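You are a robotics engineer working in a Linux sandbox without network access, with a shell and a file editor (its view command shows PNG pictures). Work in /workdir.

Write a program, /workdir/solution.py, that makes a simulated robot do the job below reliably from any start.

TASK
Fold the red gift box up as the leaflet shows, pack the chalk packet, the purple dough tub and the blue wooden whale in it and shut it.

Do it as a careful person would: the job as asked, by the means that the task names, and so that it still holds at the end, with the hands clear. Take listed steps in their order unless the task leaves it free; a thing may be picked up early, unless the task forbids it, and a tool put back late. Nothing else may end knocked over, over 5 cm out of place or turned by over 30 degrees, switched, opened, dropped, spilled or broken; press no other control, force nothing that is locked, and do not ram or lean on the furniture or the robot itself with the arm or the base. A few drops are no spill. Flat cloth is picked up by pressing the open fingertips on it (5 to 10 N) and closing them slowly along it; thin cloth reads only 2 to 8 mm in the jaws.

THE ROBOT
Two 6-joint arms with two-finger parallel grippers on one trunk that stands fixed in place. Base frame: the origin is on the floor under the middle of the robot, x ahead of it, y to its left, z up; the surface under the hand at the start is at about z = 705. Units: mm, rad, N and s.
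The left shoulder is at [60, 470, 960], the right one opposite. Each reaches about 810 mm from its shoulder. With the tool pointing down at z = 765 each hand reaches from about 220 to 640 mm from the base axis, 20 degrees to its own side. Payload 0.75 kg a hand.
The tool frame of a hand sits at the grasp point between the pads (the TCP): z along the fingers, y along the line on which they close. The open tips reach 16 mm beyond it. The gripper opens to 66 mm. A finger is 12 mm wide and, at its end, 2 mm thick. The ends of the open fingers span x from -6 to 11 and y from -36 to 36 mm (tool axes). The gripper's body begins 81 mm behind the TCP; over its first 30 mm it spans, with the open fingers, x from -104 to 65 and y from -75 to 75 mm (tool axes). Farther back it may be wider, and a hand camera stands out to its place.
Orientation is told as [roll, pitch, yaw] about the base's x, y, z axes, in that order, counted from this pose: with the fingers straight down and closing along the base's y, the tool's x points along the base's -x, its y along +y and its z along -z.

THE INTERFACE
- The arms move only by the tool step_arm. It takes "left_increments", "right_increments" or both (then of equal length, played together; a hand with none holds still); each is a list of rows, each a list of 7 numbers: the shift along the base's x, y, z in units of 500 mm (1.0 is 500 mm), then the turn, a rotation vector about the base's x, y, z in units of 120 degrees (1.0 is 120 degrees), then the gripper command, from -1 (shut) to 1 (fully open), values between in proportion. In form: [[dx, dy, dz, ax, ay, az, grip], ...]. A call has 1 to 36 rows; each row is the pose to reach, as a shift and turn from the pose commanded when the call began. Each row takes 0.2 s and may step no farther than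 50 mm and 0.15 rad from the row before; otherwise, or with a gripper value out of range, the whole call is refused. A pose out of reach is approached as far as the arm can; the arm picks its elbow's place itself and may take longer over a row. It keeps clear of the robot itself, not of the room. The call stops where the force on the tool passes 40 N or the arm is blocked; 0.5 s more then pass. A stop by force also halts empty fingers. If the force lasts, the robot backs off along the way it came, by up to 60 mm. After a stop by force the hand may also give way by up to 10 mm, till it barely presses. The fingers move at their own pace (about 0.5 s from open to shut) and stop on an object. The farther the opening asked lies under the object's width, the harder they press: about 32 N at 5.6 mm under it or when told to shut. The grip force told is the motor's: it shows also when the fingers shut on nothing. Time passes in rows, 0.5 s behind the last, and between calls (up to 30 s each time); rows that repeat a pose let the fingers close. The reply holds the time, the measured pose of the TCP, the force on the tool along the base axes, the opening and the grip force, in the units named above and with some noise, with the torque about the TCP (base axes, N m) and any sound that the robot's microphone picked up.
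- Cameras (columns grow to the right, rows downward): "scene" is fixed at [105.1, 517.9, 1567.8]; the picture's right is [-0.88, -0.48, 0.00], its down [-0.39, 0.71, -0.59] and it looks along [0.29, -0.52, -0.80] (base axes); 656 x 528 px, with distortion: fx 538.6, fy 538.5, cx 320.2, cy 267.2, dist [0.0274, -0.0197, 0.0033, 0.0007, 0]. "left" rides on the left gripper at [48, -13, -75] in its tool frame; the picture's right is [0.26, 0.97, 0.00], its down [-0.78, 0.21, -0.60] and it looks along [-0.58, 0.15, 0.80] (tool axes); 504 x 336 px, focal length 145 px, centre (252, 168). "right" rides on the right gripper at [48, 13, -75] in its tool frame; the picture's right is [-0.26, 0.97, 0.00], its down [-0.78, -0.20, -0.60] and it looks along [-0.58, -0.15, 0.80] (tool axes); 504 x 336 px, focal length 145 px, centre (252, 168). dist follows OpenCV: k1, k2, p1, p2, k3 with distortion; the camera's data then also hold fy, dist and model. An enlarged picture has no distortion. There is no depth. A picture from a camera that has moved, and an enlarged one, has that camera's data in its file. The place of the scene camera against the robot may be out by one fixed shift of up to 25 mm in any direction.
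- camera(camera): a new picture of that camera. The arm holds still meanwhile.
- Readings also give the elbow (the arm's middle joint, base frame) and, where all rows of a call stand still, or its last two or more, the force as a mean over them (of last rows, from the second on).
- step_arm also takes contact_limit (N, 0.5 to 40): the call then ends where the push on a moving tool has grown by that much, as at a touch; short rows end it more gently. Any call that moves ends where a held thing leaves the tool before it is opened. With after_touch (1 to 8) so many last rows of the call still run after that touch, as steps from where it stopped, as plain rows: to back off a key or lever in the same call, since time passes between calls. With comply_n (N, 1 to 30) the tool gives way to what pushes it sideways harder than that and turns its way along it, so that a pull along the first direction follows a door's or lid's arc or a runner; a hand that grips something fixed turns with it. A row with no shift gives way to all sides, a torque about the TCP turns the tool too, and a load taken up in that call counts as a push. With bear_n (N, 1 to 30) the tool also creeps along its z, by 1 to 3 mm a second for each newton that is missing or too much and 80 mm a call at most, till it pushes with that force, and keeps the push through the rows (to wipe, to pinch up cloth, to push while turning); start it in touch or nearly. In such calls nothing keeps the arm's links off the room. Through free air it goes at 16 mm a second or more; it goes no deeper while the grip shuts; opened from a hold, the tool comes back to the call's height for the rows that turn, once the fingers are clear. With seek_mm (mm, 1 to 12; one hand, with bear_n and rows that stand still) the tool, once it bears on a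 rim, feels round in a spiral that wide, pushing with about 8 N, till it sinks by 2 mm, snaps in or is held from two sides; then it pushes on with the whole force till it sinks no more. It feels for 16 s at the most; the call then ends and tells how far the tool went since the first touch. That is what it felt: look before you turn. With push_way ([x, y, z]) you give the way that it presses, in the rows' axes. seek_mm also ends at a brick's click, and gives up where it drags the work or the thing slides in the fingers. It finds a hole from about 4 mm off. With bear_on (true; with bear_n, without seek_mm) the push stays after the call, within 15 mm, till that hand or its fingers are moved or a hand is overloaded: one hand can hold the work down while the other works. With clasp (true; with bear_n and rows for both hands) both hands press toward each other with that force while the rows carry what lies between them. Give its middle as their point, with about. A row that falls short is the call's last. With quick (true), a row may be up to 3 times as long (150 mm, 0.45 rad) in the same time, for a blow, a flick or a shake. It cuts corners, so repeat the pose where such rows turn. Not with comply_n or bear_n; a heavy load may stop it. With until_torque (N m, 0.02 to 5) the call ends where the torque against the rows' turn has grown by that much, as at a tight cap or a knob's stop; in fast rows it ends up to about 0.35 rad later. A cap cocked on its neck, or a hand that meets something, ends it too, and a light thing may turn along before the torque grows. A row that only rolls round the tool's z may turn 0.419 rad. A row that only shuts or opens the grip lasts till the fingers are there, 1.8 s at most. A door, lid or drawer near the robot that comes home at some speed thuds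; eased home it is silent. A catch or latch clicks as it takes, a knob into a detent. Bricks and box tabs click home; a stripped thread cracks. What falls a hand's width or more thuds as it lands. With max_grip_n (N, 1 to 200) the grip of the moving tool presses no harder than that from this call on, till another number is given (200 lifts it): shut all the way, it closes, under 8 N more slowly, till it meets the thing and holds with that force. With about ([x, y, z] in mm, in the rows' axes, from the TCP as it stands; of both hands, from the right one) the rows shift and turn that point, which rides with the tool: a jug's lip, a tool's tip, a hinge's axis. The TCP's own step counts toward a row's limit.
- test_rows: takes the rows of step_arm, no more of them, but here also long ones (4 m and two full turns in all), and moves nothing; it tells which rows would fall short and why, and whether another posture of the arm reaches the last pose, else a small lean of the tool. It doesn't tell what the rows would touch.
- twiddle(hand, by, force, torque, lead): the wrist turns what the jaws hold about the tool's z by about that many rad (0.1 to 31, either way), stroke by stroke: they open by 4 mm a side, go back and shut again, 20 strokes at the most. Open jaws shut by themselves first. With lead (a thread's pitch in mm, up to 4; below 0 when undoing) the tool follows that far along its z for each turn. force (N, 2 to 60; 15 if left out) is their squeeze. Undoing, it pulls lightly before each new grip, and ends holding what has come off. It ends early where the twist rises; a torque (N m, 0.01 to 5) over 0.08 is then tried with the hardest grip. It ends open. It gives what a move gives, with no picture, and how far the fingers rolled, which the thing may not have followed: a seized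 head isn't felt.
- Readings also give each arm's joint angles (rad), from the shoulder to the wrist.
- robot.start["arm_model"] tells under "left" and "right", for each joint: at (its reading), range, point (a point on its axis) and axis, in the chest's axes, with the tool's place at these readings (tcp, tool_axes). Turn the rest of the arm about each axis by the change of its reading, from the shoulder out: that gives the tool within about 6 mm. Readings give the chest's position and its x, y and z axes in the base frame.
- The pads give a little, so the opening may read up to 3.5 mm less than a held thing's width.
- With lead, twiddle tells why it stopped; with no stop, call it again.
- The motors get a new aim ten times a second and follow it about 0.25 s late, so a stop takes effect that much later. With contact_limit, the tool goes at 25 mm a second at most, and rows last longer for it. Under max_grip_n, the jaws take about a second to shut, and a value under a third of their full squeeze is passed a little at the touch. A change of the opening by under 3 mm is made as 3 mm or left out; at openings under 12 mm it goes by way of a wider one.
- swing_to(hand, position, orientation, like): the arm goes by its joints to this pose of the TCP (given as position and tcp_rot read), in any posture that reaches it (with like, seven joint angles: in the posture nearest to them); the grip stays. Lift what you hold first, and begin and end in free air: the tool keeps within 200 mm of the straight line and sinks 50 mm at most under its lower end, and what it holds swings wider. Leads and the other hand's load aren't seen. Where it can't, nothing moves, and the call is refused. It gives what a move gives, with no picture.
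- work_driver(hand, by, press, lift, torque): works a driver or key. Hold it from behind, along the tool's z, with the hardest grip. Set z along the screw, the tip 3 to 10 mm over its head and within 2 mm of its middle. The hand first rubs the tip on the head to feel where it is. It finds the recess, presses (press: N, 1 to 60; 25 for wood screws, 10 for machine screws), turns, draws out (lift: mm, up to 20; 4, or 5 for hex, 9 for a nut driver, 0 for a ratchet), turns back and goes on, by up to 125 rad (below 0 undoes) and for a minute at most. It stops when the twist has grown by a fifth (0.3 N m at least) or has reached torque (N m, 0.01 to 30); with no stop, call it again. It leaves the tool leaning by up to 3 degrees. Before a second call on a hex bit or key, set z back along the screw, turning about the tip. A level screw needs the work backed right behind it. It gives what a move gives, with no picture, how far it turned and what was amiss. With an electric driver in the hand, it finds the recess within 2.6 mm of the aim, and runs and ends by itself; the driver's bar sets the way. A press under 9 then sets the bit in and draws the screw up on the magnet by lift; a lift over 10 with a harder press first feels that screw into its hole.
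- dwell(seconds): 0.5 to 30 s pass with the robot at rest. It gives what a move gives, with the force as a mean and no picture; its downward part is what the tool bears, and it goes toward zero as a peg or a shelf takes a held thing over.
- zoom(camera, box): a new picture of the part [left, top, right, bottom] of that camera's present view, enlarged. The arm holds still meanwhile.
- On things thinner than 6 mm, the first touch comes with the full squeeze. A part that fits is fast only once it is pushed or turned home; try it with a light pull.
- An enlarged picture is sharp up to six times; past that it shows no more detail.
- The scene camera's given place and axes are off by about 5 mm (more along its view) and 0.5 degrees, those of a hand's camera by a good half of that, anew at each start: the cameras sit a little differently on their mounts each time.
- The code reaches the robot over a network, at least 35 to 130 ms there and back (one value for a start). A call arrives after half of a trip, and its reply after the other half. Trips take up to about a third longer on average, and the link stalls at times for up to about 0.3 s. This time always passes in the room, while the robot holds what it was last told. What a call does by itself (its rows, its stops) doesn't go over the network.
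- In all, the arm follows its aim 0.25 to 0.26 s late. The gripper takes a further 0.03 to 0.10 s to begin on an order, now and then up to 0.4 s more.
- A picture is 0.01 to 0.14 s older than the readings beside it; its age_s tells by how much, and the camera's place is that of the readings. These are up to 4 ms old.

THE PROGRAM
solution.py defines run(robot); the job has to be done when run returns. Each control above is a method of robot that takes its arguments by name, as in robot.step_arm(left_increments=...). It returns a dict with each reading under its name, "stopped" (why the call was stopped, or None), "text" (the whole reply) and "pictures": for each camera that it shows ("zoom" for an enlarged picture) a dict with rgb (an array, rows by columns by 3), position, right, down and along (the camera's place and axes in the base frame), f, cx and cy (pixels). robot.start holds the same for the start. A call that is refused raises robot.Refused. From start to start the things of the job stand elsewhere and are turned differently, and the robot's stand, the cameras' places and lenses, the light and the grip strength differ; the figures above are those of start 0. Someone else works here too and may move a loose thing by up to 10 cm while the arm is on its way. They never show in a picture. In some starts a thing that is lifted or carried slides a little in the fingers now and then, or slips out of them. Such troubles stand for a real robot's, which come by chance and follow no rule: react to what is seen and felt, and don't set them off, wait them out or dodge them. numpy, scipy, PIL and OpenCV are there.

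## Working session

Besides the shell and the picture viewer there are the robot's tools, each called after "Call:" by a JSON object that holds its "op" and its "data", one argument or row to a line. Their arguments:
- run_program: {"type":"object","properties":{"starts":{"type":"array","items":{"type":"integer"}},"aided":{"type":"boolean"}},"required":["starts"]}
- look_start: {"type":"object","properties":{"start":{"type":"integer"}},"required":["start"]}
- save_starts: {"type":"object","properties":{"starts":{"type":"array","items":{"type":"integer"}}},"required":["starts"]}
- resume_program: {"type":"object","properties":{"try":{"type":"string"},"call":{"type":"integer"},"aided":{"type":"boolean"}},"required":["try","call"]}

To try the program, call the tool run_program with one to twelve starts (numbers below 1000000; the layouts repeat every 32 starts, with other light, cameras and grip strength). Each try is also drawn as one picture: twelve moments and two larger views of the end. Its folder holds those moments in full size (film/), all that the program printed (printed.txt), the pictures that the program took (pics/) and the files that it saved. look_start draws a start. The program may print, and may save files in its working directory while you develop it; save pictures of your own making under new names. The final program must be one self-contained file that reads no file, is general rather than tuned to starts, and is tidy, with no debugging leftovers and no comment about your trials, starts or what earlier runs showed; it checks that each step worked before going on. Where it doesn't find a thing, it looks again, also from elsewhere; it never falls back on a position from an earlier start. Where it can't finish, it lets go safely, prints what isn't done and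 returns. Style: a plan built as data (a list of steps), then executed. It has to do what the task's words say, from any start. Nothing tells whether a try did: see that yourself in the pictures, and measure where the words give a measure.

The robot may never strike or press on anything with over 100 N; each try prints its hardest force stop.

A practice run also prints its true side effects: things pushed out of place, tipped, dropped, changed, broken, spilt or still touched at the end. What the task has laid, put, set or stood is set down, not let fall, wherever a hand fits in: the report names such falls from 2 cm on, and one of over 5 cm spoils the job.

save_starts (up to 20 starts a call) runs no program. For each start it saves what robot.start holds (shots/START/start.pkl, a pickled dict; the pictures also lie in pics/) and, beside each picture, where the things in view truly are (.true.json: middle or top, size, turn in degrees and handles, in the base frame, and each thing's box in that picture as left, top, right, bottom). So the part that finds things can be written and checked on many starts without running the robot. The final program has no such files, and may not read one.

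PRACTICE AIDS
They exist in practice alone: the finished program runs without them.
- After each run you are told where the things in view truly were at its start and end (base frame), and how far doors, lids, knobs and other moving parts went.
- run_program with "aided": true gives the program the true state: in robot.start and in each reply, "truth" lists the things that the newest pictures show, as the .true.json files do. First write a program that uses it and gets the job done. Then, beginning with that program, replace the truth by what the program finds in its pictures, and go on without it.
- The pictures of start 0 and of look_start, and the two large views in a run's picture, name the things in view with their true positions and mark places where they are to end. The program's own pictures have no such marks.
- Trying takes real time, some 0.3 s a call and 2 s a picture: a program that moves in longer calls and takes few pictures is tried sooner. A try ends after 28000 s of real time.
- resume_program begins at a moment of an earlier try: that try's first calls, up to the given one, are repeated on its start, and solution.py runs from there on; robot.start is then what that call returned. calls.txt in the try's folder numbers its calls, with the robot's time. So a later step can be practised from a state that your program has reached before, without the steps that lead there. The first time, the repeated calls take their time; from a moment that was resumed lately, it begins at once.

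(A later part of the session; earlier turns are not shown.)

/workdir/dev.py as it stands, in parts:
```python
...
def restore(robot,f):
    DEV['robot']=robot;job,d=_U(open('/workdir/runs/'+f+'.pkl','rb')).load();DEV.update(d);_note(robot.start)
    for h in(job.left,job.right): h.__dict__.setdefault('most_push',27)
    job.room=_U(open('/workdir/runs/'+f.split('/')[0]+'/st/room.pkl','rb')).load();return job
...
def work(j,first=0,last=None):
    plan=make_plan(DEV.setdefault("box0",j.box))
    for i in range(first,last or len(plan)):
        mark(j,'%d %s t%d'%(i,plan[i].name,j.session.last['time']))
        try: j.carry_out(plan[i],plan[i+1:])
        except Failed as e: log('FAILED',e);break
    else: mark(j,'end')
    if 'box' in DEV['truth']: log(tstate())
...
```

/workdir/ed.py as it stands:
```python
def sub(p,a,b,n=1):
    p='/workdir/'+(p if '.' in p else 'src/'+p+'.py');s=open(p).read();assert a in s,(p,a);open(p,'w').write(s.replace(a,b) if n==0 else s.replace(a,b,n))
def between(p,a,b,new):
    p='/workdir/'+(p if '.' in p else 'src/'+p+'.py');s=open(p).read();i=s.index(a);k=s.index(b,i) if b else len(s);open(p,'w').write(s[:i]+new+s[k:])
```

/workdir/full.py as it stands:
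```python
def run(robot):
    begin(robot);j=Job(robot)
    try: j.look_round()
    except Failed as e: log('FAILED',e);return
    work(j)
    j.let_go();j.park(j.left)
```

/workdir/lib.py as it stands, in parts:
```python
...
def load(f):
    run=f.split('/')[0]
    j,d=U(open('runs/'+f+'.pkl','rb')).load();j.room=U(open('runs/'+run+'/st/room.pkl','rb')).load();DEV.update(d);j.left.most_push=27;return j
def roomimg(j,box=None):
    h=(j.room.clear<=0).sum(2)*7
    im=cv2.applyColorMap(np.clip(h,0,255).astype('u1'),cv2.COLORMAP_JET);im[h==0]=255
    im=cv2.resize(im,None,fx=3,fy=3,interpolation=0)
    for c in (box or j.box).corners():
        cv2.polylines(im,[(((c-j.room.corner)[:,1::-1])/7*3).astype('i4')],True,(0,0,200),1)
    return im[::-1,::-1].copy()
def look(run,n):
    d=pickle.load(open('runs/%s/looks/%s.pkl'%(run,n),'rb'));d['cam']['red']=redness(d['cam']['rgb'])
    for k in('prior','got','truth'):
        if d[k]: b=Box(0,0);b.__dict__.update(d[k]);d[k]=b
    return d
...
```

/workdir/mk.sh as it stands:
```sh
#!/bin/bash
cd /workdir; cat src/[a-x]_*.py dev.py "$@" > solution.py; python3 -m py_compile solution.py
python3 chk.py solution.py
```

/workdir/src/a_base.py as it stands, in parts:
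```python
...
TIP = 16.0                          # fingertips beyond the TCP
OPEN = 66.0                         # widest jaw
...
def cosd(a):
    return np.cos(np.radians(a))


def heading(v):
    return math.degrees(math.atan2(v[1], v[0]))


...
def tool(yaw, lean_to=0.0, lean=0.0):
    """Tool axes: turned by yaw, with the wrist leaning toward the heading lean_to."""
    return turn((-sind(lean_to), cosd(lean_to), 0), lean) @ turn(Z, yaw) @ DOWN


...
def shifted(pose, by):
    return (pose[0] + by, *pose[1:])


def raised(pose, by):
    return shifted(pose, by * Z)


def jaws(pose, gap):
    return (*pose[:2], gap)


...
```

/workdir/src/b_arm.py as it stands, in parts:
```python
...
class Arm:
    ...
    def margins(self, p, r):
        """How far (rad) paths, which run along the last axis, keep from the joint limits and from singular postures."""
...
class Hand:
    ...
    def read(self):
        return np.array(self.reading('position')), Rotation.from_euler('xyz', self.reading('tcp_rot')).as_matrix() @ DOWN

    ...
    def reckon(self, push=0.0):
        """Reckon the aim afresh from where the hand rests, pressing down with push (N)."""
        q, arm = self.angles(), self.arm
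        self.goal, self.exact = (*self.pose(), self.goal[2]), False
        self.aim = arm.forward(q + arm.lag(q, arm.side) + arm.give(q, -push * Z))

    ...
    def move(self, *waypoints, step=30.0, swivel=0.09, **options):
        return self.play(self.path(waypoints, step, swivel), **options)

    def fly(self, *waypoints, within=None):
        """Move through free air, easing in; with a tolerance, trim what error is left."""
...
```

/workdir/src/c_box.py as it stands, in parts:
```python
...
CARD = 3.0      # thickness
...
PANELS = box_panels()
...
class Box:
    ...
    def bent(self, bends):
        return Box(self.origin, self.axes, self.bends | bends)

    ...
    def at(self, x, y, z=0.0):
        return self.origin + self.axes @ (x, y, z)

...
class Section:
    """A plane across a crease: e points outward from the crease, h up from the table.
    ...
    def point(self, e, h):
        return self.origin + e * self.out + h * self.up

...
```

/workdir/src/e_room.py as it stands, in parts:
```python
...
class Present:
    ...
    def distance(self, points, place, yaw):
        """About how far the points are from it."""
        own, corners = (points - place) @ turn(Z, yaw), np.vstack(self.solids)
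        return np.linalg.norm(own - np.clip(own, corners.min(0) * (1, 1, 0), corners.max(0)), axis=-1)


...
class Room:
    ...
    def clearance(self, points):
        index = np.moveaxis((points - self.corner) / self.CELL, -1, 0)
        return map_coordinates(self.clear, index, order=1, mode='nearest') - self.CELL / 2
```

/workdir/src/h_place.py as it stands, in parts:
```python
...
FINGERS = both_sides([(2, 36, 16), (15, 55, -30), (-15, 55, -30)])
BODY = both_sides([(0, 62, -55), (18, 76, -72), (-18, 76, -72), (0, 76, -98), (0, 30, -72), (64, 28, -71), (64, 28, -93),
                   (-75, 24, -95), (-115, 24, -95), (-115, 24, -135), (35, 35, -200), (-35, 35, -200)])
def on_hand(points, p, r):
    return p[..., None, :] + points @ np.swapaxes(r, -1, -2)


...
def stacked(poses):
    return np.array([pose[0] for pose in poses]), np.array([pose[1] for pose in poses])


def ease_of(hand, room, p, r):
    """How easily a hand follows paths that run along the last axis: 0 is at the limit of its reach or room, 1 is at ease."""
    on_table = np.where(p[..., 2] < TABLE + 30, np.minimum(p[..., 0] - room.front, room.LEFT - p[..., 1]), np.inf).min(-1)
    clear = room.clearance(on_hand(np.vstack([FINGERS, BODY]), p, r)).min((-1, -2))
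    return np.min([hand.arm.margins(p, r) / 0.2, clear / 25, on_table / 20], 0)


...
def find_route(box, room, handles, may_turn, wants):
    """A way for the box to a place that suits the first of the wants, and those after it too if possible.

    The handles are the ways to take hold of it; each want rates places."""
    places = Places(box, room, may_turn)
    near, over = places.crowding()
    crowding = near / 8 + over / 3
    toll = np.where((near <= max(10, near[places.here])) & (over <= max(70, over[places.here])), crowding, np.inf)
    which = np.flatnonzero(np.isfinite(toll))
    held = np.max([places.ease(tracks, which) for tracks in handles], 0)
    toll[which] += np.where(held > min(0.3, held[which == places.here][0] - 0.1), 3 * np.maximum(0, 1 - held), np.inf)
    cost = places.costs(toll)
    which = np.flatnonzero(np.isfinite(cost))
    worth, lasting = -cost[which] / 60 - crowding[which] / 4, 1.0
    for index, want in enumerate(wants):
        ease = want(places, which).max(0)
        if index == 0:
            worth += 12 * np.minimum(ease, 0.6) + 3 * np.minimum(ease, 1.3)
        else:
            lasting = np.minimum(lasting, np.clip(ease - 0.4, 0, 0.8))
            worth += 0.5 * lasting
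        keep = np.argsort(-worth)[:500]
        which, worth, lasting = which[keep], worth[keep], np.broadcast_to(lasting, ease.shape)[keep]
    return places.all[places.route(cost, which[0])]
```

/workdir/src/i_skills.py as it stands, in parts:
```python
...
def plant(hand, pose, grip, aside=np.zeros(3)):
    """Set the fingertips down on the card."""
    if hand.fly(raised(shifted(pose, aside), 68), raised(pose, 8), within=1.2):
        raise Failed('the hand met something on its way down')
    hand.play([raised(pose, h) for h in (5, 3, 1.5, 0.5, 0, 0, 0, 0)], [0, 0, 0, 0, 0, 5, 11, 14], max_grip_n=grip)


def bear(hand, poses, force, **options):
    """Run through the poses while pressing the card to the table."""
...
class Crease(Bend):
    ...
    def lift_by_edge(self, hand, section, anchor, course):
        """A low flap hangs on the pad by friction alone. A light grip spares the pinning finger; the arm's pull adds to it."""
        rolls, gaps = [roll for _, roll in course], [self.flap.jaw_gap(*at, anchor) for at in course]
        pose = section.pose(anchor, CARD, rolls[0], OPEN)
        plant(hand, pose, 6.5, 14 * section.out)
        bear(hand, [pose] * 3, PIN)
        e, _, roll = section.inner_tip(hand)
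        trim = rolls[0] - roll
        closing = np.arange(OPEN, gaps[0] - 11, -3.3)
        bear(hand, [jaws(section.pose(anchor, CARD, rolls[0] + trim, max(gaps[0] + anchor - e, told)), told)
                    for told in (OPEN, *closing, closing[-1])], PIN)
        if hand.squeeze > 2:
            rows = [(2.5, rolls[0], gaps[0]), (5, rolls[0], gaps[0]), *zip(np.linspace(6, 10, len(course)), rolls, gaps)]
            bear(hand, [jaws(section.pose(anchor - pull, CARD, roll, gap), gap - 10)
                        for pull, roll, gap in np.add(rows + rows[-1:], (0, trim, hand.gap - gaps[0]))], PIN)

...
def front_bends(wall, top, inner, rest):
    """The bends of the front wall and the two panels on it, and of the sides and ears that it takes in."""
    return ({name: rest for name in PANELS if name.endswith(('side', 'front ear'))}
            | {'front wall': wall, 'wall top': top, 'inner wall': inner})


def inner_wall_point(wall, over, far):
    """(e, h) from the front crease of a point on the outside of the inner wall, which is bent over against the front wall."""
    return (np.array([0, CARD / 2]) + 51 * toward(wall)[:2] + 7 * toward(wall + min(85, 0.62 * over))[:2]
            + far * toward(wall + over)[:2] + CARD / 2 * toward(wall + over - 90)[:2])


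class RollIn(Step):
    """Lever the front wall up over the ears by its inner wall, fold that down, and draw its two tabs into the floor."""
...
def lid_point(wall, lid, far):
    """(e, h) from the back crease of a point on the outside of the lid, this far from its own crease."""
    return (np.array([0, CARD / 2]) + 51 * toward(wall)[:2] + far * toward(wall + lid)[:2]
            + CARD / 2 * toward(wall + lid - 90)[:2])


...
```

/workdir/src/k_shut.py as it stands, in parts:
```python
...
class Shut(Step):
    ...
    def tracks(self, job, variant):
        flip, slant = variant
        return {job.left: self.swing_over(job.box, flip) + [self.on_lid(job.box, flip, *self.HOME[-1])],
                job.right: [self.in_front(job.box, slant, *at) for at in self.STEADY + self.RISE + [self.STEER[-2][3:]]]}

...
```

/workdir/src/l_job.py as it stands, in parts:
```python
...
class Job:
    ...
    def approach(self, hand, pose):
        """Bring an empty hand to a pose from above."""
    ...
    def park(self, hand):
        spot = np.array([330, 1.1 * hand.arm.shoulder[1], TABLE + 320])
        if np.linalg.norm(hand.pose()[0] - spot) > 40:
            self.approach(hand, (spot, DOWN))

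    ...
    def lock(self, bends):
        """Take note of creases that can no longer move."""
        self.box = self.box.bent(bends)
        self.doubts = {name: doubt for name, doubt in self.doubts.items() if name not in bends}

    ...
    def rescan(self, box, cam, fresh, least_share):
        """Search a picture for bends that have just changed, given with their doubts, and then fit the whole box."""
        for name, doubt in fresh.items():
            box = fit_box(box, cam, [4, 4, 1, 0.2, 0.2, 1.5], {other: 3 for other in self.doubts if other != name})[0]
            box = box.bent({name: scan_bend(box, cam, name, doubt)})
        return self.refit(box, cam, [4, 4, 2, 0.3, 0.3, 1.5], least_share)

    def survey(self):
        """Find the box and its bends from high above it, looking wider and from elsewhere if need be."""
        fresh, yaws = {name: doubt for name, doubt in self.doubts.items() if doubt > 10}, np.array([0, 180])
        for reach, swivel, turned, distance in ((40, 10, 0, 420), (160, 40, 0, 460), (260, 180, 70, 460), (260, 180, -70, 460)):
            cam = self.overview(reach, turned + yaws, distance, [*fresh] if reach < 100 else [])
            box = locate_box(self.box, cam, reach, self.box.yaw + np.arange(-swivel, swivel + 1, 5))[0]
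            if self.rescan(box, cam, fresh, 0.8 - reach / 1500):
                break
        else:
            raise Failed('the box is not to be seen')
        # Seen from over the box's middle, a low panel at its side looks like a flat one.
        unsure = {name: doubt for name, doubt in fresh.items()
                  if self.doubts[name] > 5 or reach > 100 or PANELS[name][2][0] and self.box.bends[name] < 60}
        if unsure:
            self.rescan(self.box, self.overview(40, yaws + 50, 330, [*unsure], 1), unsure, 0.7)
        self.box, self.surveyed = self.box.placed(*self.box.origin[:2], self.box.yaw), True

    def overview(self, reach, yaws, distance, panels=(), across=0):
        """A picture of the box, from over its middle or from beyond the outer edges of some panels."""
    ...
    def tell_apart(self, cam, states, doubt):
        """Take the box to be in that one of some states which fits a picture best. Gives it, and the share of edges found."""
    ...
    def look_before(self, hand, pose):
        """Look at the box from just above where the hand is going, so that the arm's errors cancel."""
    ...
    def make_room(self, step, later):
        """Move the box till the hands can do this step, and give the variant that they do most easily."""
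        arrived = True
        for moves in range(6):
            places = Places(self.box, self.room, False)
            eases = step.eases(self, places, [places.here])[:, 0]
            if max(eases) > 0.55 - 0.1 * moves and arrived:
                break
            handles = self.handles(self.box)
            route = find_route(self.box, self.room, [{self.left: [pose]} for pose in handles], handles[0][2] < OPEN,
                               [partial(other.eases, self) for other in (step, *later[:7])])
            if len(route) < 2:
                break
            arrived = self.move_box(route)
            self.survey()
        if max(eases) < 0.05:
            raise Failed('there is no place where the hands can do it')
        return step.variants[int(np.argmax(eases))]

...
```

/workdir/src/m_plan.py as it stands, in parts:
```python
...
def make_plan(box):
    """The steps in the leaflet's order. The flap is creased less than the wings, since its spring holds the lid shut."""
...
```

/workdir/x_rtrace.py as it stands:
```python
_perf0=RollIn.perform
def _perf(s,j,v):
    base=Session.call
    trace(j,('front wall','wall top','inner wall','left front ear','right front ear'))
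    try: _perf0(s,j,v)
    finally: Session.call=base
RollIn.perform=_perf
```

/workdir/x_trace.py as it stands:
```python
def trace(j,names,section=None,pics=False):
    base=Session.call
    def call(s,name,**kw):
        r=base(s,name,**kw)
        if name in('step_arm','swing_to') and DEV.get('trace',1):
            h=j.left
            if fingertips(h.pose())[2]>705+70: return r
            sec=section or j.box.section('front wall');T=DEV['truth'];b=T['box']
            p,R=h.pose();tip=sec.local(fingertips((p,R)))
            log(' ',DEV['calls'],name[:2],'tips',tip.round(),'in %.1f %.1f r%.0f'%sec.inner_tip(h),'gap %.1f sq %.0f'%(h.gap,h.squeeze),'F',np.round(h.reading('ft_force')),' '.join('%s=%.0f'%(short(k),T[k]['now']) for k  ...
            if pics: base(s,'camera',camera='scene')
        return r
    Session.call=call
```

```bash
cd /workdir && python3 - <<'E'
from ed import *
sub('i_skills',"closing = np.arange(OPEN, gaps[0] - 11, -3.3)","closing = np.arange(OPEN, gaps[0] + min(0, anchor - e) - 13, -3.3)")
between('l_job',"        # Seen from over the box's middle","        self.box, self.surveyed = self.box.placed",'''        # From any one view, a low panel at the box's side may look flatter than it is.
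        low = {name: self.box.bends[name] for name in fresh if PANELS[name][2][0] and self.box.bends[name] < 60}
        unsure = {name: doubt for name, doubt in fresh.items() if self.doubts[name] > 5 or reach > 100 or name in low}
        if unsure:
            self.rescan(self.box, self.overview(40, yaws + 50, 330, [*unsure], 1), unsure, 0.7)
            self.box = self.box.bent({name: max(bend, self.box.bends[name]) for name, bend in low.items()})
''')
sub('dev.py',"    for h in(job.left,job.right): h.__dict__.setdefault('most_push',27)","    for h in(job.left,job.right): h.arm.__dict__.setdefault('extra',np.zeros((2,6)))")
E
./mk.sh full.py; cat src/e_room.py; cat sim.py; cut -c1-150 runs/117_start60/log.txt | sed -n 5,30p
cat > t.py <<'E'
exec(open('lib.py').read())
j=load('117_start60/st/61');print(j.room.front)
ims=[roomimg(j)]
j.box=look('117_start60','109')['got'];ims.append(roomimg(j));cv2.imwrite('rm.png',np.hstack(ims))
st=make_plan(j.box)[0]
for b in(0,30,55):
  j.box=j.box.bent({'left side':b})
  for v in(1,-1):
    ps=st.tracks(j,v)[j.left];p,r=stacked(ps)
    print(b,v,'margin %.2f'%(j.left.arm.margins(p,r)/.2),'clear',j.room.clearance(on_hand(np.vstack([FINGERS,BODY]),p,r)).min(1).round(),'card',j.box.distance(on_hand(BODY,p,r)).min().round())
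E
python3 t.py
```

```text
# ---------------------------------------------------------------- seeing the presents and the room

def colours(rgb):
    """Which pixels show what colour, judged against the table top so that the light and the camera don't matter."""
    level = 100 * np.log(cv2.GaussianBlur(rgb.astype('f4'), (0, 0), 0.7) + 3)
    tint = np.stack([level[..., 0] - level[..., 1], level[..., 2] - level[..., 1], level.max(-1)], -1)
    usual = np.array([12, -46, 480])
    table = np.median(np.vstack([tint[(np.abs(tint - usual) < (20, 25, 100)).all(-1)], usual]), 0)
    r, b, light = np.moveaxis(tint - table, -1, 0)
    return dict(lit=light > -75, wood=(np.abs(r) < 18) & (np.abs(b) < 24) & (light > -120), red=redness(rgb) > 0.2,
                purple=(r > 12) & (b > 68), blue=(r < -35) & (b > 55), green=(r < -35) & (b < 40),
                white=(np.abs(r + 8) < 18) & (np.abs(b - 42) < 28) & ((b + light / 2 > 32) | (b > 20) & (light > -25)))


def prism(outline, low, high):
    return np.array([(x, y, z) for x, y in outline for z in (low, high)], float)


def block(x, y, low, high):
    return prism([(a, b) for a in x for b in y], low, high)


class Present:
    """A thing to be packed. It is gripped across its y, at a point on its x."""

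    def __init__(self, name, solids, paint, symmetry, grip_at, width):
        self.name, self.solids, self.paint, self.symmetry = name, solids, paint, symmetry
        self.grip_at, self.width = grip_at, width

    def find(self, cam, centre, reach, allowed=None):
        """Its place and yaw, or None if it doesn't show within reach of centre."""
        masks = colours(cam['rgb'])
        score = np.select([masks[name] for name in (*self.paint, 'wood', 'red')], [*self.paint.values(), -0.7, -0.2], 0)
        place, yaw, apart = locate(cam, score, self.solids, centre, reach, np.arange(0, self.symmetry, 10), 3, 9, allowed)
        yaws = yaw + np.arange(-8, 9) * 1.5 if self.symmetry > 10 else [0]
        place, yaw, cover = locate(cam, score, self.solids, place, 8, yaws, 0.7, rim=3)
        return (place, yaw) if min(apart, cover) > 0.25 else None

    def corners(self, place, yaw):
        return np.vstack(self.solids) @ turn(Z, yaw).T + place

    def distance(self, points, place, yaw):
        """About how far the points are from it."""
        own, corners = (points - place) @ turn(Z, yaw), np.vstack(self.solids)
        return np.linalg.norm(own - np.clip(own, corners.min(0) * (1, 1, 0), corners.max(0)), axis=-1)


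CHALK = Present('chalk packet', [block((-42.5, 42.5), (-25, 25), 0, 20)], dict(white=1, green=1, blue=0.2), 180, 0, 50)
TUB = Present('purple dough tub', [prism([24.5 * toward(a)[:2] for a in range(0, 360, 15)], 25, 30)],
              dict(purple=1, white=0), 10, 0, 49)
WHALE = Present('blue wooden whale',
                [prism([(-35, -14), (-30, -19), (16, -18), (30, 2), (14, 0), (-4, 18), (-30, 18), (-35, 12)], 0, 20),
                 prism([(20, 2), (30, 2), (35, 12), (20, 16)], 0, 20)], dict(blue=1), 360, -17, 37)
TRAY = np.array([80.0, 135.0, 14.0])    # half its width and length, and its height
TRAY_FLOOR = 5.0


def find_tray(cam, near):
    """The tray's middle and yaw, from the light line of its rim."""
    grey = np.log(cam['rgb'].sum(2) + 30.0)
    ridge = np.clip(grey - cv2.GaussianBlur(grey, (0, 0), cam['f'] / 80), -0.2, 0.2) * colours(cam['rgb'])['wood']
    (x, y, z), w = TRAY, 3
    rim = [block((s * x, s * (x - w)), (-y, y), z, z) for s in (1, -1)] + [block((-x, x), (s * y, s * (y - w)), z, z) for s in (1, -1)]
    return locate(cam, ridge, rim, np.r_[near[:2], TABLE], 110, np.arange(0, 180, 2), 2)[:2]


class Room:
    """How far each place is from what stands round the work, and where the table can be relied on."""

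    CENTRE, SPAN, CELL = np.array([500, 200, TABLE]), 700, 7
    LEFT = 740      # the table can be relied on up to this y
    SLOPE = 2.2     # what stands on the table is taken to rise away from the robot as steeply as the leaflet

    def __init__(self, cams, blank, tray):
        cells = level_grid(self.CENTRE, self.SPAN, self.CELL)
        self.corner, self.tray = cells[0, 0], tray
        self.tray_corners = block((-TRAY[0], TRAY[0]), (-TRAY[1], TRAY[1]), 0, 0) @ turn(Z, tray[1]).T + tray[0]
        self.front = min(self.tray_corners[:, 0].min() - 10, blank.corners(['floor'])[0][:, 0].min())
        free, seen = blank.distance(cells) < 10, np.zeros(cells.shape[:2], bool)
        for cam in cams:
            masks = colours(cam['rgb'])
            steep = np.linalg.norm((cells - cam['position'])[..., :2], axis=-1) < 1.5 * (cam['position'][2] - TABLE)
            free |= steep & (top_view(cam, masks['wood'], self.CENTRE, self.SPAN, self.CELL) > 0.9)
            seen |= steep & (top_view(cam, masks['lit'], self.CENTRE, self.SPAN, self.CELL) > 0.9)
        standing = seen & ~free & ~self.in_tray(cells, 15) & (cells[..., 0] > self.front + 60)
        height = 40.0 * binary_opening(standing, np.ones((3, 3)))
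        for i in range(1, len(cells)):
            before = maximum_filter1d(height[i - 1], 3 if i % 3 == 0 else 1)
            height[i] = np.maximum(height[i], (before + self.SLOPE * self.CELL) * (before > 0))
        levels = np.arange(0, 330, self.CELL)
        free = levels >= np.maximum(np.minimum(height, 270), 36 * self.in_tray(cells))[..., None]
        free &= (levels >= 145) | (cells[..., :1] > np.where(levels < 35, 90, 185))     # the robot's own platform
        self.clear = distance_transform_edt(free, self.CELL) - distance_transform_edt(~free, self.CELL)

    def in_tray(self, points, margin=0.0):
        return (np.abs((points - self.tray[0]) @ turn(Z, self.tray[1]))[..., :2] < TRAY[:2] + margin).all(-1)

    def is_open(self, points):
        """Whether nothing but the tray or the box stood at these places."""
        return self.clearance(points * (1, 1, 0) + (TABLE + 30 + 35 * self.in_tray(points, 30))[..., None] * Z) > 18

    def clearance(self, points):
        index = np.moveaxis((points - self.corner) / self.CELL, -1, 0)
        return map_coordinates(self.clear, index, order=1, mode='nearest') - self.CELL / 2

import time,glob
exec(open('lib.py').read())
log=lambda *a:0
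def simulate(j,plan):
    out=[]
    def move(route):
        tracks=list(zip(*[j.handles(j.box.placed(*p)) for p in route]))
        n=max(2,max(sum(float(ease_of(j.left,j.room,*stacked(t[:n+1])))>.2 for n in range(len(route))) for t in tracks))
        moved=j.box.placed(*route[n-1])
        j.places|={name:(moved.at(*j.box.local(place)),yaw+moved.yaw-j.box.yaw) for name,(place,yaw) in j.places.items() if j.box.holds(place)}
        j.box=moved;out.append('>%d,%d/%d%s'%(*route[n-1][:2],wrap(route[n-1][2]),'' if n==len(route) else '..'));return n>=len(route)-1
    j.move_box=move;j.survey=lambda:0
    for i,st in enumerate(plan):
        pn=getattr(st,'panel',0)
        states={Crease:[{pn:b} for b in {'inner wall':(12,25,37),'front wall':(20,50)}.get(pn,(22,50,85) if j.box.bends.get(pn,0)<5 else(85,))],RaiseTop:[{'wall top':48}],SweepEar:[{pn:72}],TuckEar:[{pn:92}],RollIn:[RollIn.STATES[0]],RaiseLid:[{'back wall':45,'lid':13}]}.get(type(st),[{}])
        e=9
        for b in states:
            try: v=j.make_room(st,plan[i+1:])
            except Failed: out.append('FAIL');v=st.variants[0]
            P=Places(j.box,j.room,False);e=min(e,st.eases(j,P,[P.here]).max());j.box=j.box.bent(b)
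        if isinstance(st,RaiseLid): out.append(str(v));j.box=j.box.placed(*j.box.at(0,v[3])[:2],j.box.yaw)
        if isinstance(st,Pack):
            for _ in range(3):
                try: hand,g,src,tg,h=st.choose(j)
                except Failed: out.append('NOHAND');break
                p,r=holding(way_between(src,tg,h),*g);out.append('%s%.1f'%(hand.name[0].upper(),hand.arm.margins(p,r)/.2));j.places[st.present.name]=(tg[:3],tg[3])
                if st.done(j): break
        out.append('%d:%.1f'%(i,e) if e<.55 else '%d'%i)
    return out
if __name__=='__main__':
    for r in sys.argv[1:]:
        for d in sorted(glob.glob('runs/%s*'%r)):
            m=min(int(f.split('/')[-1][:-4]) for f in glob.glob(d+'/st/[0-9]*.pkl'))
            j=load('%s/st/%d'%(d[5:],m));t0=time.time();print(d[9:],'%d,%d/%d'%(*j.box.origin[:2],j.box.yaw),*simulate(j,make_plan(j.box)),'%.0fs'%(time.time()-t0),flush=True)
  f 60 pdt 125 (array([336., -67.]), 0) (array([ 2., -7., 15.]), -92, 0)
  f 60 bww 125 (array([253., -47.]), 257) (array([ 3., -9., 10.]), -100, 0)
== mark 61 0 fold the left side t91
 move [ 315.  411. -150.] [ 315.  391. -150.] 2
  l 64 0.99  314,409/-150 [-1  2 -1] 
  S 76 0.99  310,403/-149 [0 4 0] 
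 try 1 ease 0.3 0.0 60.0
  l 79 0.99  310,405/-149 [-1  6  1] 
  S 90 0.96  308,406/-150 [0 4 1] ls=9/6 lfe=1/0 lbe=-4/0 
  S 93 0.99  307,408/-150 [-1  6 -1] ls=1/6 
 try 1 ease 0.2 1.0 61.0
  l 96 0.98  308,409/-150 [0 8 1] 
  S 106 0.95  301,400/-149 [-1  4  0] ls=27/30 lfe=-1/0 lbe=0/0 
  S 109 0.99  301,403/-149 [-1  6 -1] 
 ROOM there is no place where the hands can do it
 MISHAP 109 there is no place where the hands can do it
  S 112 0.98  302,400/-149 [0 4 0] 
 ROOM there is no place where the hands can do it
 MISHAP 112 there is no place where the hands can do it
  S 115 0.99  302,400/-149 [0 4 0] 
 ROOM there is no place where the hands can do it
 MISHAP 115 there is no place where the hands can do it
  S 118 0.98  302,400/-149 [0 4 0] 
 ROOM there is no place where the hands can do it
 MISHAP 118 there is no place where the hands can do it
  S 121 0.98  303,400/-149 [0 4 0] 
188.590278616222
0 1 margin 1.11 clear [ 84.  84.  98. 110.  98.  63.  28.  -5.] card 8.0
0 -1 margin -9.22 clear [84. 84. 98. 96. 74. 53. 28. -5.] card 8.0
30 1 margin 1.16 clear [ 91.  93. 105. 110. 100.  57.  13.   9.   5.   3.  -5.] card 7.0
30 -1 margin -9.22 clear [ 91.  93. 105.  92.  72.  45.  13.   9.   5.   3.  -5.] card 7.0
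55 1 margin 1.16 clear [ 96. 101. 110.  92.  49.   4.  -2.  -5.  -5.] card 8.0
55 -1 margin -9.22 clear [ 96. 101. 100.  66.  35.   4.  -2.  -5.  -5.] card 8.0
```

View /workdir/rm.png

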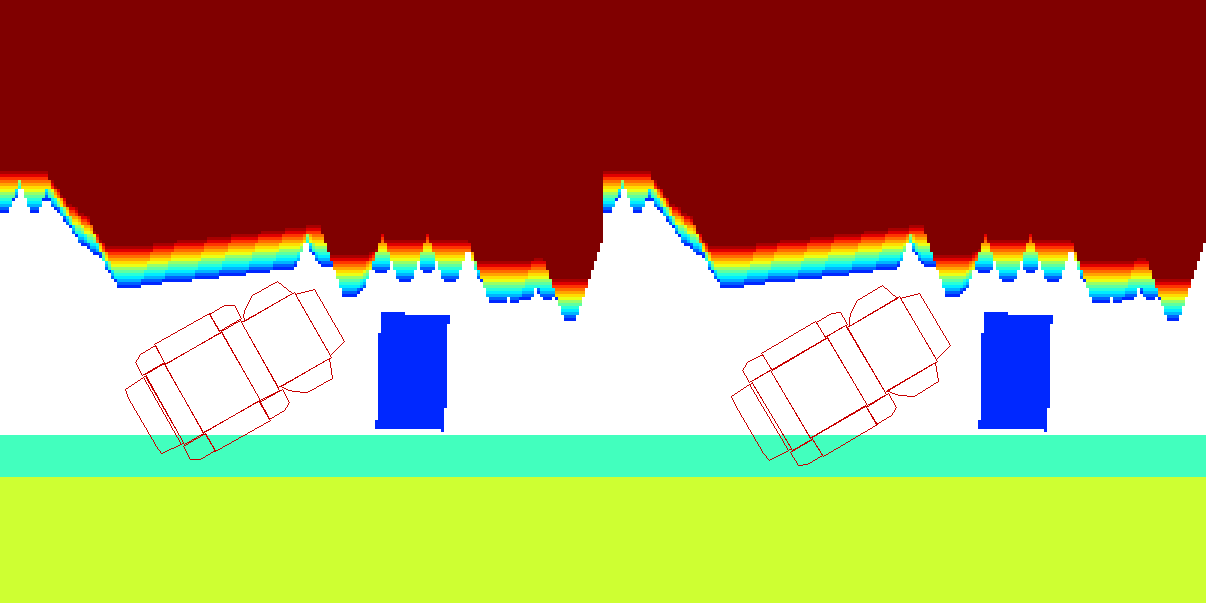

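```bash
cd /workdir && python3 - <<'E'
from ed import *
sub('h_place',"near <= max(10, near[places.here])","near <= max(17, near[places.here])")
sub('l_job',"if max(eases) < 0.05:","if max(eases) < -0.3:")
E
./mk.sh full.py; python3 sim.py 117_start60 | cut -c1-400
for n in 33 0 7 34 18; do echo "## $n"; awk '/== mark .* 11 roll/{f=1} /== mark .* 12 /{f=0} f' runs/117_start$n/log.txt | grep -E "tips|told|heard|click" | head -14 | sed 's/  */ /g; s/tips \[[^]]*\]//' | cut -c1-150; done
```

```text
start60 314,411/-150 >314,391/-150 0:0.5 >394,611/149 1 >334,611/179 2 >374,371/179 3 4 5 6 7 8 >374,511/149 9 10 11 >334,431/-165 12 13 14 15 16 >314,391/179 ('left', 1, 0, 120) 17 >394,211/-15 L0.9 18 L1.1 19 L1.0 20 21 8s
## 33
== mark 406 11 roll the front wall over the ears and click it home t851
 412 st  in -1.7 60.4 r-12 gap 66.0 sq 0 F [-3. 1. 7.] fw=55 wt=62 iw=44 lfe=83 rfe=85 @410,229,706 t0 
 413 st  in -32.5 50.3 r-12 gap 65.7 sq 0 F [-3. 4. 7.] fw=84 wt=62 iw=45 lfe=89 rfe=126 @411,227,706 t0 
 414 st  in -31.5 14.8 r8 gap 27.3 sq 2 F [-1. -0. 4.] fw=90 wt=91 iw=66 lfe=90 rfe=90 @406,219,706 t0 
 415 st  in -30.7 14.6 r8 gap 27.3 sq 1 F [ 2. -2. 1.] fw=90 wt=92 iw=66 lfe=90 rfe=90 @405,219,706 t0 
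 416 st  in -18.0 16.4 r8 gap 12.1 sq 3 F [-1. 0. 1.] fw=90 wt=69 iw=109 lfe=90 rfe=90 @405,217,706 t0 STOP
 417 st  in -13.3 23.7 r8 gap 9.0 sq 23 F [ 2. -2. -1.] fw=90 wt=71 iw=110 lfe=90 rfe=90 @411,220,711 t3 
 418 st  in -12.2 26.1 r8 gap 8.7 sq 21 F [ 2. -1. -2.] fw=90 wt=70 iw=110 lfe=90 rfe=90 @410,222,712 t3 
 419 st  in -10.1 26.1 r8 gap 8.7 sq 22 F [ 2. -1. -1.] fw=90 wt=70 iw=110 lfe=90 rfe=90 @410,224,712 t4 
 420 st  in -9.7 27.2 r-0 gap 8.4 sq 20 F [ 2. -1. -2.] fw=90 wt=69 iw=111 lfe=90 rfe=90 @412,223,717 t1 
 421 st  in -9.1 27.4 r-4 gap 8.4 sq 20 F [ 3. -1. -2.] fw=90 wt=69 iw=111 lfe=90 rfe=90 @412,223,722 t4 
 call 422 step_arm None ['heard: click, click']
 422 st  in -7.8 14.1 r-4 gap 8.7 sq 21 F [-8. 4. 29.] fw=90 wt=81 iw=99 lfe=90 rfe=90 @407,225,709 t2 
 423 st  in -36.1 19.6 r-4 gap 66.0 sq 0 F [ 2. -1. -1.] fw=90 wt=81 iw=98 lfe=90 rfe=90 @407,225,707 t0 
## 0
== mark 387 11 roll the front wall over the ears and click it home t843
 395 st  in -6.3 64.0 r-13 gap 66.0 sq 0 F [-2. 1. 8.] fw=54 wt=58 iw=49 lfe=84 rfe=84 @396,185,706 t0 
 396 st  in -36.4 50.5 r-12 gap 66.0 sq 0 F [-2. 3. 8.] fw=81 wt=59 iw=50 lfe=89 rfe=124 @396,185,706 t0 
 397 st  in -41.5 49.9 r-7 gap 42.0 sq 7 F [0. 0. 6.] fw=82 wt=44 iw=69 lfe=89 rfe=119 @399,178,706 t0 STOP
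 398 st  in -52.4 53.1 r-7 gap 66.0 sq 0 F [ 1. -1. -2.] fw=56 wt=51 iw=44 lfe=86 rfe=84 @398,169,706 t0 
 told 2 0.93 iw=44 lbe=71 lfe=85 ls=87 rbe=76 rfe=83 rs=84 wt=51 @398,168,706 y177 t0
 409 st  in 13.2 75.2 r-12 gap 66.0 sq 0 F [-1. -1. 0.] fw=52 wt=51 iw=44 lfe=85 rfe=83 @398,168,706 t0 
 410 st  in -2.8 59.7 r-12 gap 66.0 sq 0 F [-2. 1. 2.] fw=53 wt=61 iw=50 lfe=85 rfe=83 @398,168,706 t0 
 411 st  in -33.6 48.7 r-12 gap 66.0 sq 0 F [-2. 2. 6.] fw=75 wt=63 iw=53 lfe=88 rfe=109 @398,168,706 t0 
 412 st  in -40.6 23.3 r10 gap 44.2 sq 30 F [-1. 0. 0.] fw=57 wt=40 iw=80 lfe=87 rfe=87 @392,140,707 t0 STOP
 413 st  in -52.0 24.9 r10 gap 66.0 sq 0 F [ 0. -2. -1.] fw=52 wt=40 iw=50 lfe=85 rfe=83 @392,140,707 t0 
 told 3 0.98 fw=52 iw=50 lbe=71 lfe=85 ls=87 rbe=76 rfe=83 rs=84 wt=40 @392,140,707 y177 t0
 425 st  in -5.2 62.1 r-12 gap 66.0 sq 0 F [-1. 2. 2.] fw=52 wt=57 iw=52 lfe=85 rfe=83 @392,139,707 t0 
 426 st  in -32.0 53.1 r-12 gap 65.8 sq 0 F [-3. 5. 9.] fw=65 wt=60 iw=59 lfe=91 rfe=94 @396,128,706 t0 
## 7
== mark 419 11 roll the front wall over the ears and click it home t938
 429 st  in -14.9 69.7 r-12 gap 66.1 sq 0 F [-2. 1. 2.] fw=56 wt=59 iw=40 lfe=83 rfe=83 @418,181,706 t0 
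 430 st  in -40.3 47.6 r-12 gap 65.9 sq 0 F [-3. 3. 7.] fw=81 wt=65 iw=47 lfe=109 rfe=110 @418,180,706 t0 
 431 st  in -41.0 44.8 r1 gap 41.4 sq 9 F [2. 0. 8.] fw=86 wt=35 iw=81 lfe=89 rfe=110 @420,180,706 t0 STOP
 432 st  in -52.2 46.2 r1 gap 66.1 sq 0 F [ 2. -0. -3.] fw=70 wt=48 iw=45 lfe=86 rfe=86 @419,179,708 t1 
 told 2 0.92 fw=57 iw=45 lbe=72 lfe=84 ls=84 rbe=78 rfe=83 rs=83 wt=48 @419,179,706 y-179 t0
 444 st  in -6.0 62.2 r-12 gap 66.1 sq 0 F [-2. 2. 2.] fw=57 wt=59 iw=47 lfe=84 rfe=83 @419,179,706 t0 
 445 st  in -33.8 49.1 r-12 gap 65.9 sq 0 F [-4. 4. 9.] fw=84 wt=59 iw=51 lfe=89 rfe=117 @419,179,706 t0 
 446 st  in -28.3 15.0 r8 gap 27.0 sq 2 F [-1. -0. 1.] fw=88 wt=86 iw=74 lfe=90 rfe=90 @418,171,707 t0 
 447 st  in -27.4 14.8 r8 gap 26.8 sq 1 F [-3. 1. 2.] fw=88 wt=86 iw=74 lfe=90 rfe=90 @418,172,706 t0 
 448 st  in -14.6 16.8 r8 gap 11.3 sq 2 F [ 1. -1. -0.] fw=90 wt=78 iw=102 lfe=90 rfe=90 @419,170,707 t0 STOP
 449 st  in -12.8 23.0 r8 gap 9.2 sq 16 F [ 2. -3. -1.] fw=90 wt=78 iw=102 lfe=90 rfe=90 @420,172,710 t2 
 450 st  in -10.6 25.1 r8 gap 8.8 sq 25 F [ 2. -2. -2.] fw=90 wt=78 iw=103 lfe=90 rfe=90 @421,175,711 t3 
 451 st  in -10.2 26.2 r8 gap 8.6 sq 25 F [ 2. -2. -1.] fw=90 wt=77 iw=103 lfe=90 rfe=90 @421,175,712 t4 
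## 34
== mark 417 11 roll the front wall over the ears and click it home t919
 427 st  in 3.3 63.9 r-11 gap 65.9 sq 0 F [0. 0. 2.] fw=51 wt=52 iw=52 lfe=78 rfe=81 @474,432,706 t0 
 428 st  in -31.5 51.2 r-11 gap 65.9 sq 0 F [0. 1. 6.] fw=85 wt=52 iw=54 lfe=128 rfe=120 @474,432,706 t0 
 429 st  in -31.4 14.0 r8 gap 28.5 sq 1 F [-2. -1. 3.] fw=88 wt=79 iw=79 lfe=90 rfe=90 @469,424,706 t0 
 430 st  in -30.2 13.9 r8 gap 28.5 sq 1 F [ 3. -0. 1.] fw=88 wt=80 iw=79 lfe=90 rfe=90 @470,425,706 t0 
 431 st  in -17.5 17.0 r8 gap 10.4 sq 6 F [-0. -0. -0.] fw=90 wt=70 iw=110 lfe=90 rfe=90 @468,422,707 t0 STOP
 432 st  in -9.7 22.6 r8 gap 8.9 sq 24 F [ 0. 0. -1.] fw=90 wt=69 iw=111 lfe=90 rfe=90 @474,429,710 t2 
 433 st  in -8.0 25.1 r8 gap 8.9 sq 22 F [ 1. -0. -1.] fw=90 wt=69 iw=111 lfe=90 rfe=90 @472,431,711 t3 
 434 st  in -7.6 25.6 r8 gap 8.9 sq 23 F [ 2. -0. -0.] fw=90 wt=69 iw=111 lfe=90 rfe=90 @473,432,712 t4 
 435 st  in -7.5 29.1 r0 gap 8.1 sq 21 F [-2. -1. 0.] fw=90 wt=67 iw=113 lfe=90 rfe=90 @475,430,719 t1 
 436 st  in -6.7 29.7 r-4 gap 8.1 sq 21 F [-2. 1. 0.] fw=90 wt=67 iw=113 lfe=90 rfe=90 @475,430,724 t4 
 437 st  in -10.5 2.2 r-5 gap 8.9 sq 13 F [-11. -1. 30.] fw=90 wt=76 iw=104 lfe=90 rfe=90 @469,428,708 t1 
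 438 st  in -25.4 12.3 r9 gap 28.9 sq 0 F [ 2. 0. -1.] fw=90 wt=75 iw=104 lfe=90 rfe=90 @472,427,707 t0 
 439 st  in -12.6 14.7 r8 gap 10.7 sq 4 F [ 1. -0. 0.] fw=90 wt=75 iw=105 lfe=90 rfe=90 @472,426,707 t0 STOP
## 18
== mark 450 11 roll the front wall over the ears and click it home t928
 460 st  in -4.3 64.5 r-12 gap 65.9 sq 0 F [-3. 1. 6.] fw=45 wt=54 iw=56 lfe=81 rfe=80 @364,228,706 t0 
 461 st  in -35.7 52.5 r-12 gap 65.9 sq 0 F [-4. 4. 11.] fw=76 wt=56 iw=58 lfe=106 rfe=122 @364,228,706 t0 
 462 st  in -38.7 52.5 r-9 gap 42.4 sq 7 F [ 1. -0. 8.] fw=80 wt=38 iw=74 lfe=88 rfe=123 @365,225,706 t0 STOP
 463 st  in -49.7 57.6 r-9 gap 65.9 sq 0 F [ 1. -1. -2.] fw=50 wt=45 iw=54 lfe=83 rfe=82 @364,212,706 t0 
 told 3 0.96 iw=54 lbe=72 lfe=82 ls=85 rbe=78 rfe=80 rs=83 wt=45 @364,211,706 y175 t0
 474 st  in 19.3 75.3 r-12 gap 65.9 sq 0 F [ 1. -1. 1.] fw=45 wt=45 iw=54 lfe=82 rfe=80 @364,211,706 t0 
 475 st  in 19.2 74.5 r-12 gap 65.9 sq 0 F [-1. -0. 1.] fw=45 wt=45 iw=54 lfe=82 rfe=80 @364,211,706 t0 
 476 st  in 17.7 74.8 r-12 gap 65.9 sq 0 F [ 0. -0. 1.] fw=45 wt=45 iw=54 lfe=82 rfe=80 @364,211,706 t0 
 477 st  in -3.7 60.9 r-12 gap 65.9 sq 0 F [-4. 2. 6.] fw=48 wt=55 iw=58 lfe=82 rfe=84 @364,211,706 t0 
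 478 st  in -36.1 52.3 r-12 gap 65.9 sq 0 F [-0. 2. 4.] fw=75 wt=56 iw=59 lfe=88 rfe=120 @364,211,706 t0 
 479 st  in -40.1 52.3 r-11 gap 42.6 sq 7 F [-0. 1. 6.] fw=78 wt=38 iw=76 lfe=88 rfe=120 @364,204,706 t0 STOP
 480 st  in -51.3 55.6 r-11 gap 65.9 sq 0 F [ 2. -0. -2.] fw=51 wt=44 iw=54 lfe=83 rfe=82 @363,193,707 t0 
 told 3 0.96 iw=54 lbe=72 lfe=82 ls=85 rbe=78 rfe=80 rs=83 wt=44 @363,192,706 y174 t0
```

```bash
cd /workdir && sed -n '/^class ClickTabs/,/^def lid_point/p' runs/096_start27/solution.py | head -50; awk '/== mark .* 11 roll/{f=1} /== mark .* 12 /{f=0} f' runs/117_start34/log.txt | grep -E "tips|told|heard|click" | sed -n 15,36p | sed 's/  */ /g; s/tips \[[^]]*\]//; s/lfe.*rfe=..//' | cut -c1-120; cat src/g_eyes.py | sed -n '/def lookout/,/^def /p'
```

```text
class ClickTabs(Step):
    """Press on top of the front wall till its two tabs click into the floor."""

    name, tries, ALONG = 'click the tabs of the front wall home', 3, (0, 50, -50)

    def __init__(self):
        self.presses, self.height = 0, np.inf

    def poses(self, box, flip):
        section = box.section('front wall', flip, self.ALONG[self.presses % 3])
        return [section.pose(-4, h, 0, 0, 0) for h in (72, 60, 58, 56, 55, 55, 55)]

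    def done(self, job):
        return job.session.clicks >= 2

    def will_do(self, job):
        return self.height < 59 and job.box.bends['front wall'] > 82

    def perform(self, job, flip):
        hand = job.left
        job.look_before(hand, raised(self.poses(job.box, flip)[0], -60))
        poses = self.poses(job.box, flip)
        hand.fly(poses[0], poses[0], poses[1], within=1.5)
        hand.play(poses[2:], [0, 0, 4, 8, 10], max_grip_n=200)
        for force in (15, 28):
            hand.play([hand.goal] * 8, 10, bear_n=force, push_way=[0, 0, -1])
        self.presses, self.height = self.presses + 1, fingertips(hand.pose())[2] - job.box.origin[2]
        hand.move(raised(poses[0], 10))
        job.lock(FRONT_HOME)


def lid_point(wall, lid, far):
 440 st  in -11.9 22.4 r8 gap 8.9 sq 28 F [ 2. -1. -1.] fw=90 wt=72 iw=108  @470,427,711 t3 
 441 st  in -9.0 25.0 r8 gap 8.5 sq 28 F [-0. -1. -0.] fw=90 wt=72 iw=109  @470,430,712 t4 
 442 st  in -7.9 27.9 r8 gap 8.5 sq 27 F [ 3. -0. -2.] fw=90 wt=71 iw=109  @472,432,713 t5 
 443 st  in -7.0 30.2 r0 gap 8.1 sq 26 F [-1. -0. 0.] fw=90 wt=67 iw=113  @472,431,721 t0 
 444 st  in -7.5 30.3 r-4 gap 8.5 sq 17 F [-3. -1. 0.] fw=90 wt=67 iw=113  @472,430,726 t4 
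 445 st  in -9.1 2.5 r-4 gap 8.9 sq 18 F [-7. -1. 28.] fw=90 wt=76 iw=105  @466,430,708 t2 
 446 st  in -27.6 12.1 r8 gap 28.9 sq 0 F [ 2. 0. -2.] fw=90 wt=75 iw=104  @470,429,706 t0 
 447 st  in -13.4 15.2 r8 gap 9.6 sq 12 F [-0. -0. -0.] fw=90 wt=74 iw=106  @469,426,707 t1 
 448 st  in -11.6 18.4 r8 gap 8.9 sq 33 F [ 2. -1. 1.] fw=90 wt=72 iw=108  @470,427,708 t1 
 449 st  in -8.7 20.6 r8 gap 8.9 sq 33 F [ 1. -1. 1.] fw=90 wt=72 iw=108  @469,430,709 t2 
 450 st  in -8.9 22.4 r8 gap 8.9 sq 32 F [ 2. -0. -1.] fw=90 wt=71 iw=109  @469,431,710 t3 
 451 st  in -6.4 24.9 r-0 gap 8.1 sq 30 F [-2. -0. 1.] fw=90 wt=65 iw=115  @472,432,716 t1 
 452 st  in -5.5 24.4 r-4 gap 8.5 sq 17 F [-3. -0. -0.] fw=90 wt=65 iw=115  @473,432,720 t4 
 453 st  in -7.8 2.2 r-4 gap 8.9 sq 16 F [-8. -1. 27.] fw=90 wt=75 iw=105  @468,431,708 t1 
 454 st  in -31.9 4.4 r-4 gap 65.5 sq 0 F [-5. 1. 6.] fw=90 wt=74 iw=105  @469,428,706 t0 
 told 0 0.99 fw=90 iw=105 lbe=74  rs=88 wt=74 @469,428,706 y169 t0
 469 st  in -47.7 21.6 r0 gap 65.5 sq 0 F [-2. -0. 1.] fw=90 wt=74 iw=105  @469,428,706 t0 
 470 st  in -25.1 17.1 r8 gap 27.4 sq 0 F [-2. 0. 1.] fw=90 wt=74 iw=105  @469,426,706 t0 
 471 st  in -25.4 15.8 r8 gap 27.4 sq 0 F [-1. 0. 0.] fw=90 wt=74 iw=105  @469,426,706 t0 
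 472 st  in -13.4 17.2 r8 gap 10.4 sq 4 F [-0. 0. 1.] fw=90 wt=74 iw=106  @467,423,707 t0 
 473 st  in -10.2 19.6 r8 gap 9.2 sq 15 F [ 1. -0. -1.] fw=90 wt=73 iw=107  @468,426,708 t1 
 474 st  in -8.8 22.3 r8 gap 8.9 sq 33 F [ 0. -1. -1.] fw=90 wt=72 iw=108  @467,428,709 t2 
def lookout(hand, room, point, yaws, distance, slants=()):
    """A pose from which the hand camera sees a point past the fingers, with its rows along y turned by one of the yaws.

    It leans by one of the slants (heading, lean) if it can, and else as little as it must."""
    arm, lens = hand.arm, hand.lens
    tcp, axes = arm.forward(lens['angles'])
    eye = (lens['position'] - tcp + distance * unit(lens['along'] - 0.53 * lens['down'])) @ axes
    twist, home = 90 - heading(lens['right'] @ axes), heading(arm.shoulder - point)
    for slant in [*slants, *((home, lean) for lean in range(0, 70, 5))]:
        poses = [(point - r @ eye, r) for r in (tool(yaw - twist, *slant) for yaw in yaws)]
        best = max(poses, key=lambda pose: arm.margin([pose]))
        if arm.margin([best]) > 0.2 and is_clear(room, best):
            return best
    raise Failed('a place to look at is out of reach')


def calibration_poses(arm, point):
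```

```bash
cd /workdir && cp src/i_skills.py old_i_skills.py && python3 - <<'E'
from ed import *
between('i_skills',"class RollIn(Step):","def lid_point(",'''class RollIn(Step):
    """While one hand pins the lid, the other pushes the front wall up to the ears and folds its inner wall down over them.

    Then it draws the two tabs into the floor; if they don't click, it presses them home from above."""

    name, tries = 'roll the front wall over the ears and click it home', 8
    # The flip, how far back the lid is pinned, and the lean of the hand that does so.
    variants = [(flip, *pin) for flip in (1, -1) for pin in ((170, 10), (210, 30), (255, 50))]
    # How far the inner wall is bent over, how far along it the inner finger bears, and the roll.
    FOLD = [(104, 36, -19), (115, 37, -11), (130, 39, 3), (143, 42, 10), (153, 44, 8)]
    # The inner fingertip's height and the gap. The finger rises, which helps the tabs over the floor.
    SQUEEZE = [(16, 22), (19, 16), (22, 12), (24, 12)]
    STATES = [front_bends(*bends) for bends in ((89.5, 82, 98, 89.5), (86, 80, 62, 89), (55, 52, 68, 83), (51, 48, 42, 82))]

    def __init__(self):
        self.doubled, self.presses = False, 0

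    def push(self, box, flip):
        """The outer finger's way up to the ears, with the inner one over the inner wall; or round it, if it is down already."""
        section, wall = box.section('front wall', flip), box.bends['front wall']
        if wall > 75:
            return [section.pose(-50, h, 0, OPEN) for h in (85, 70, 45, 20)]
        outside = 51 * cosd(wall) + 11
        return [section.pose(*row, 1) for row in ((outside, 70, -34, 52), (outside, 28, -34, 52), (18, 31, -34, 52),
                                                  (-1, 34, -34, 58))]

    def fold(self, section):
        """The way on from there, with the outer finger behind the front wall."""
        tips = [(*inner_wall_point(90, over, far), roll) for over, far, roll in self.FOLD]
        return [section.pose(e, h, roll, -e / cosd(roll)) for e, h, roll in tips]

    def tracks(self, job, variant):
        flip, far, lean = variant
        back = heading(job.box.axes[:, 1])
        axes = tool(back + 180, back, lean)
        return {job.left: self.push(job.box, flip)[1:] + self.fold(job.box.section('front wall', flip)),
                job.right: [(job.box.at(0, far, CARD) - TIP * axes[:, 2], axes, OPEN)]}

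    def done(self, job):
        return job.session.clicks >= 2

    def will_do(self, job):
        return self.doubled and job.box.bends['front wall'] > 82

    def draw_home(self, hand, section):
        """Squeeze the two walls together, then slide down them with a lighter grip."""
        for h, gap in self.SQUEEZE:
            hand.move(jaws(section.pose(2 - gap, h, 8, gap), max(0, gap - 12)), (None,), step=2, max_grip_n=200)
        hand.move(jaws(section.pose(-8.5, 24, 0, 10), 0), (None,), step=2, swivel=0.05)
        hand.move(jaws(section.pose(-8.5, 24, -4, 10), 0), (None,), (None,), max_grip_n=14)
        bear(hand, [hand.goal] * 12, 27)
        hand.reckon(27)

    def roll(self, job, variant):
        hand, flip, sprung = job.left, variant[0], job.box.bends['front wall'] <= 75
        if sprung:
            job.session.clicks, (pin,) = 0, self.tracks(job, variant)[job.right]
            job.approach(job.right, raised(pin, 70))
            plant(job.right, pin, 8)
            bear(job.right, [pin] * 3, 14)
        job.look_before(hand, job.box.section('front wall', flip).pose(-30, 20, 0, OPEN))
        section, (above, *push) = job.box.section('front wall', flip), self.push(job.box, flip)
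        hand.fly(raised(above, 25), above, within=1.5)
        hand.move(*push, (None,), (None,), step=3, swivel=0.05, max_grip_n=30)
        fold = self.fold(section)
        blocked = hand.move(*fold[0 if sprung else -1:], step=2, swivel=0.05, contact_limit=20)
        if sprung:
            job.right.move(raised(job.right.goal, 60), step=10)
        if not blocked:
            self.draw_home(hand, section)
        self.doubled, self.presses = hand.gap < 10.5, 0
        hand.move(jaws(raised(hand.goal, 3), OPEN), (None,), (None,), (None,), max_grip_n=200)
        hand.move(raised(hand.goal, 80), step=10)
        job.park(job.right)

    def pressing(self, job):
        """Both fingertips on the top of the doubled wall."""
        poses = [Section(job.box.section('front wall').point(-6, 57), job.box.axes[:, 0], Z, flip).pose(0, 0, 0, OPEN, 0)
                 for flip in (1, -1)]
        pose = max(poses, key=lambda pose: ease_of(job.left, job.room, *stacked([pose])))
        return shifted(pose, -2.5 * pose[1][:, 0])

    def press(self, job):
        hand = job.left
        job.look_before(hand, raised(self.pressing(job), -40))
        pose = self.pressing(job)
        plant(hand, pose, 8)
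        bear(hand, [pose] * 10, 30)
        hand.move(raised(pose, 60), step=10)
        self.presses += 1

    def perform(self, job, variant):
        self.press(job) if self.doubled and self.presses < 2 else self.roll(job, variant)
        if self.done(job):
            job.lock(self.STATES[0])
        else:
            self.doubled &= job.tell_apart(job.overview(60, np.array([0, 180]), 400), self.STATES, 7)[0] is self.STATES[0]
            job.lock({'inner wall': job.box.bends['inner wall']})


''')
E
cat > r.py <<'E'
def run(robot):
    j=restore(robot,open('/workdir/arg').read().strip());work(j,11,12)
E
echo 117_start18/st/450 > arg; ./mk.sh x_trace.py x_rtrace.py r.py
```

```text
(no output)
```

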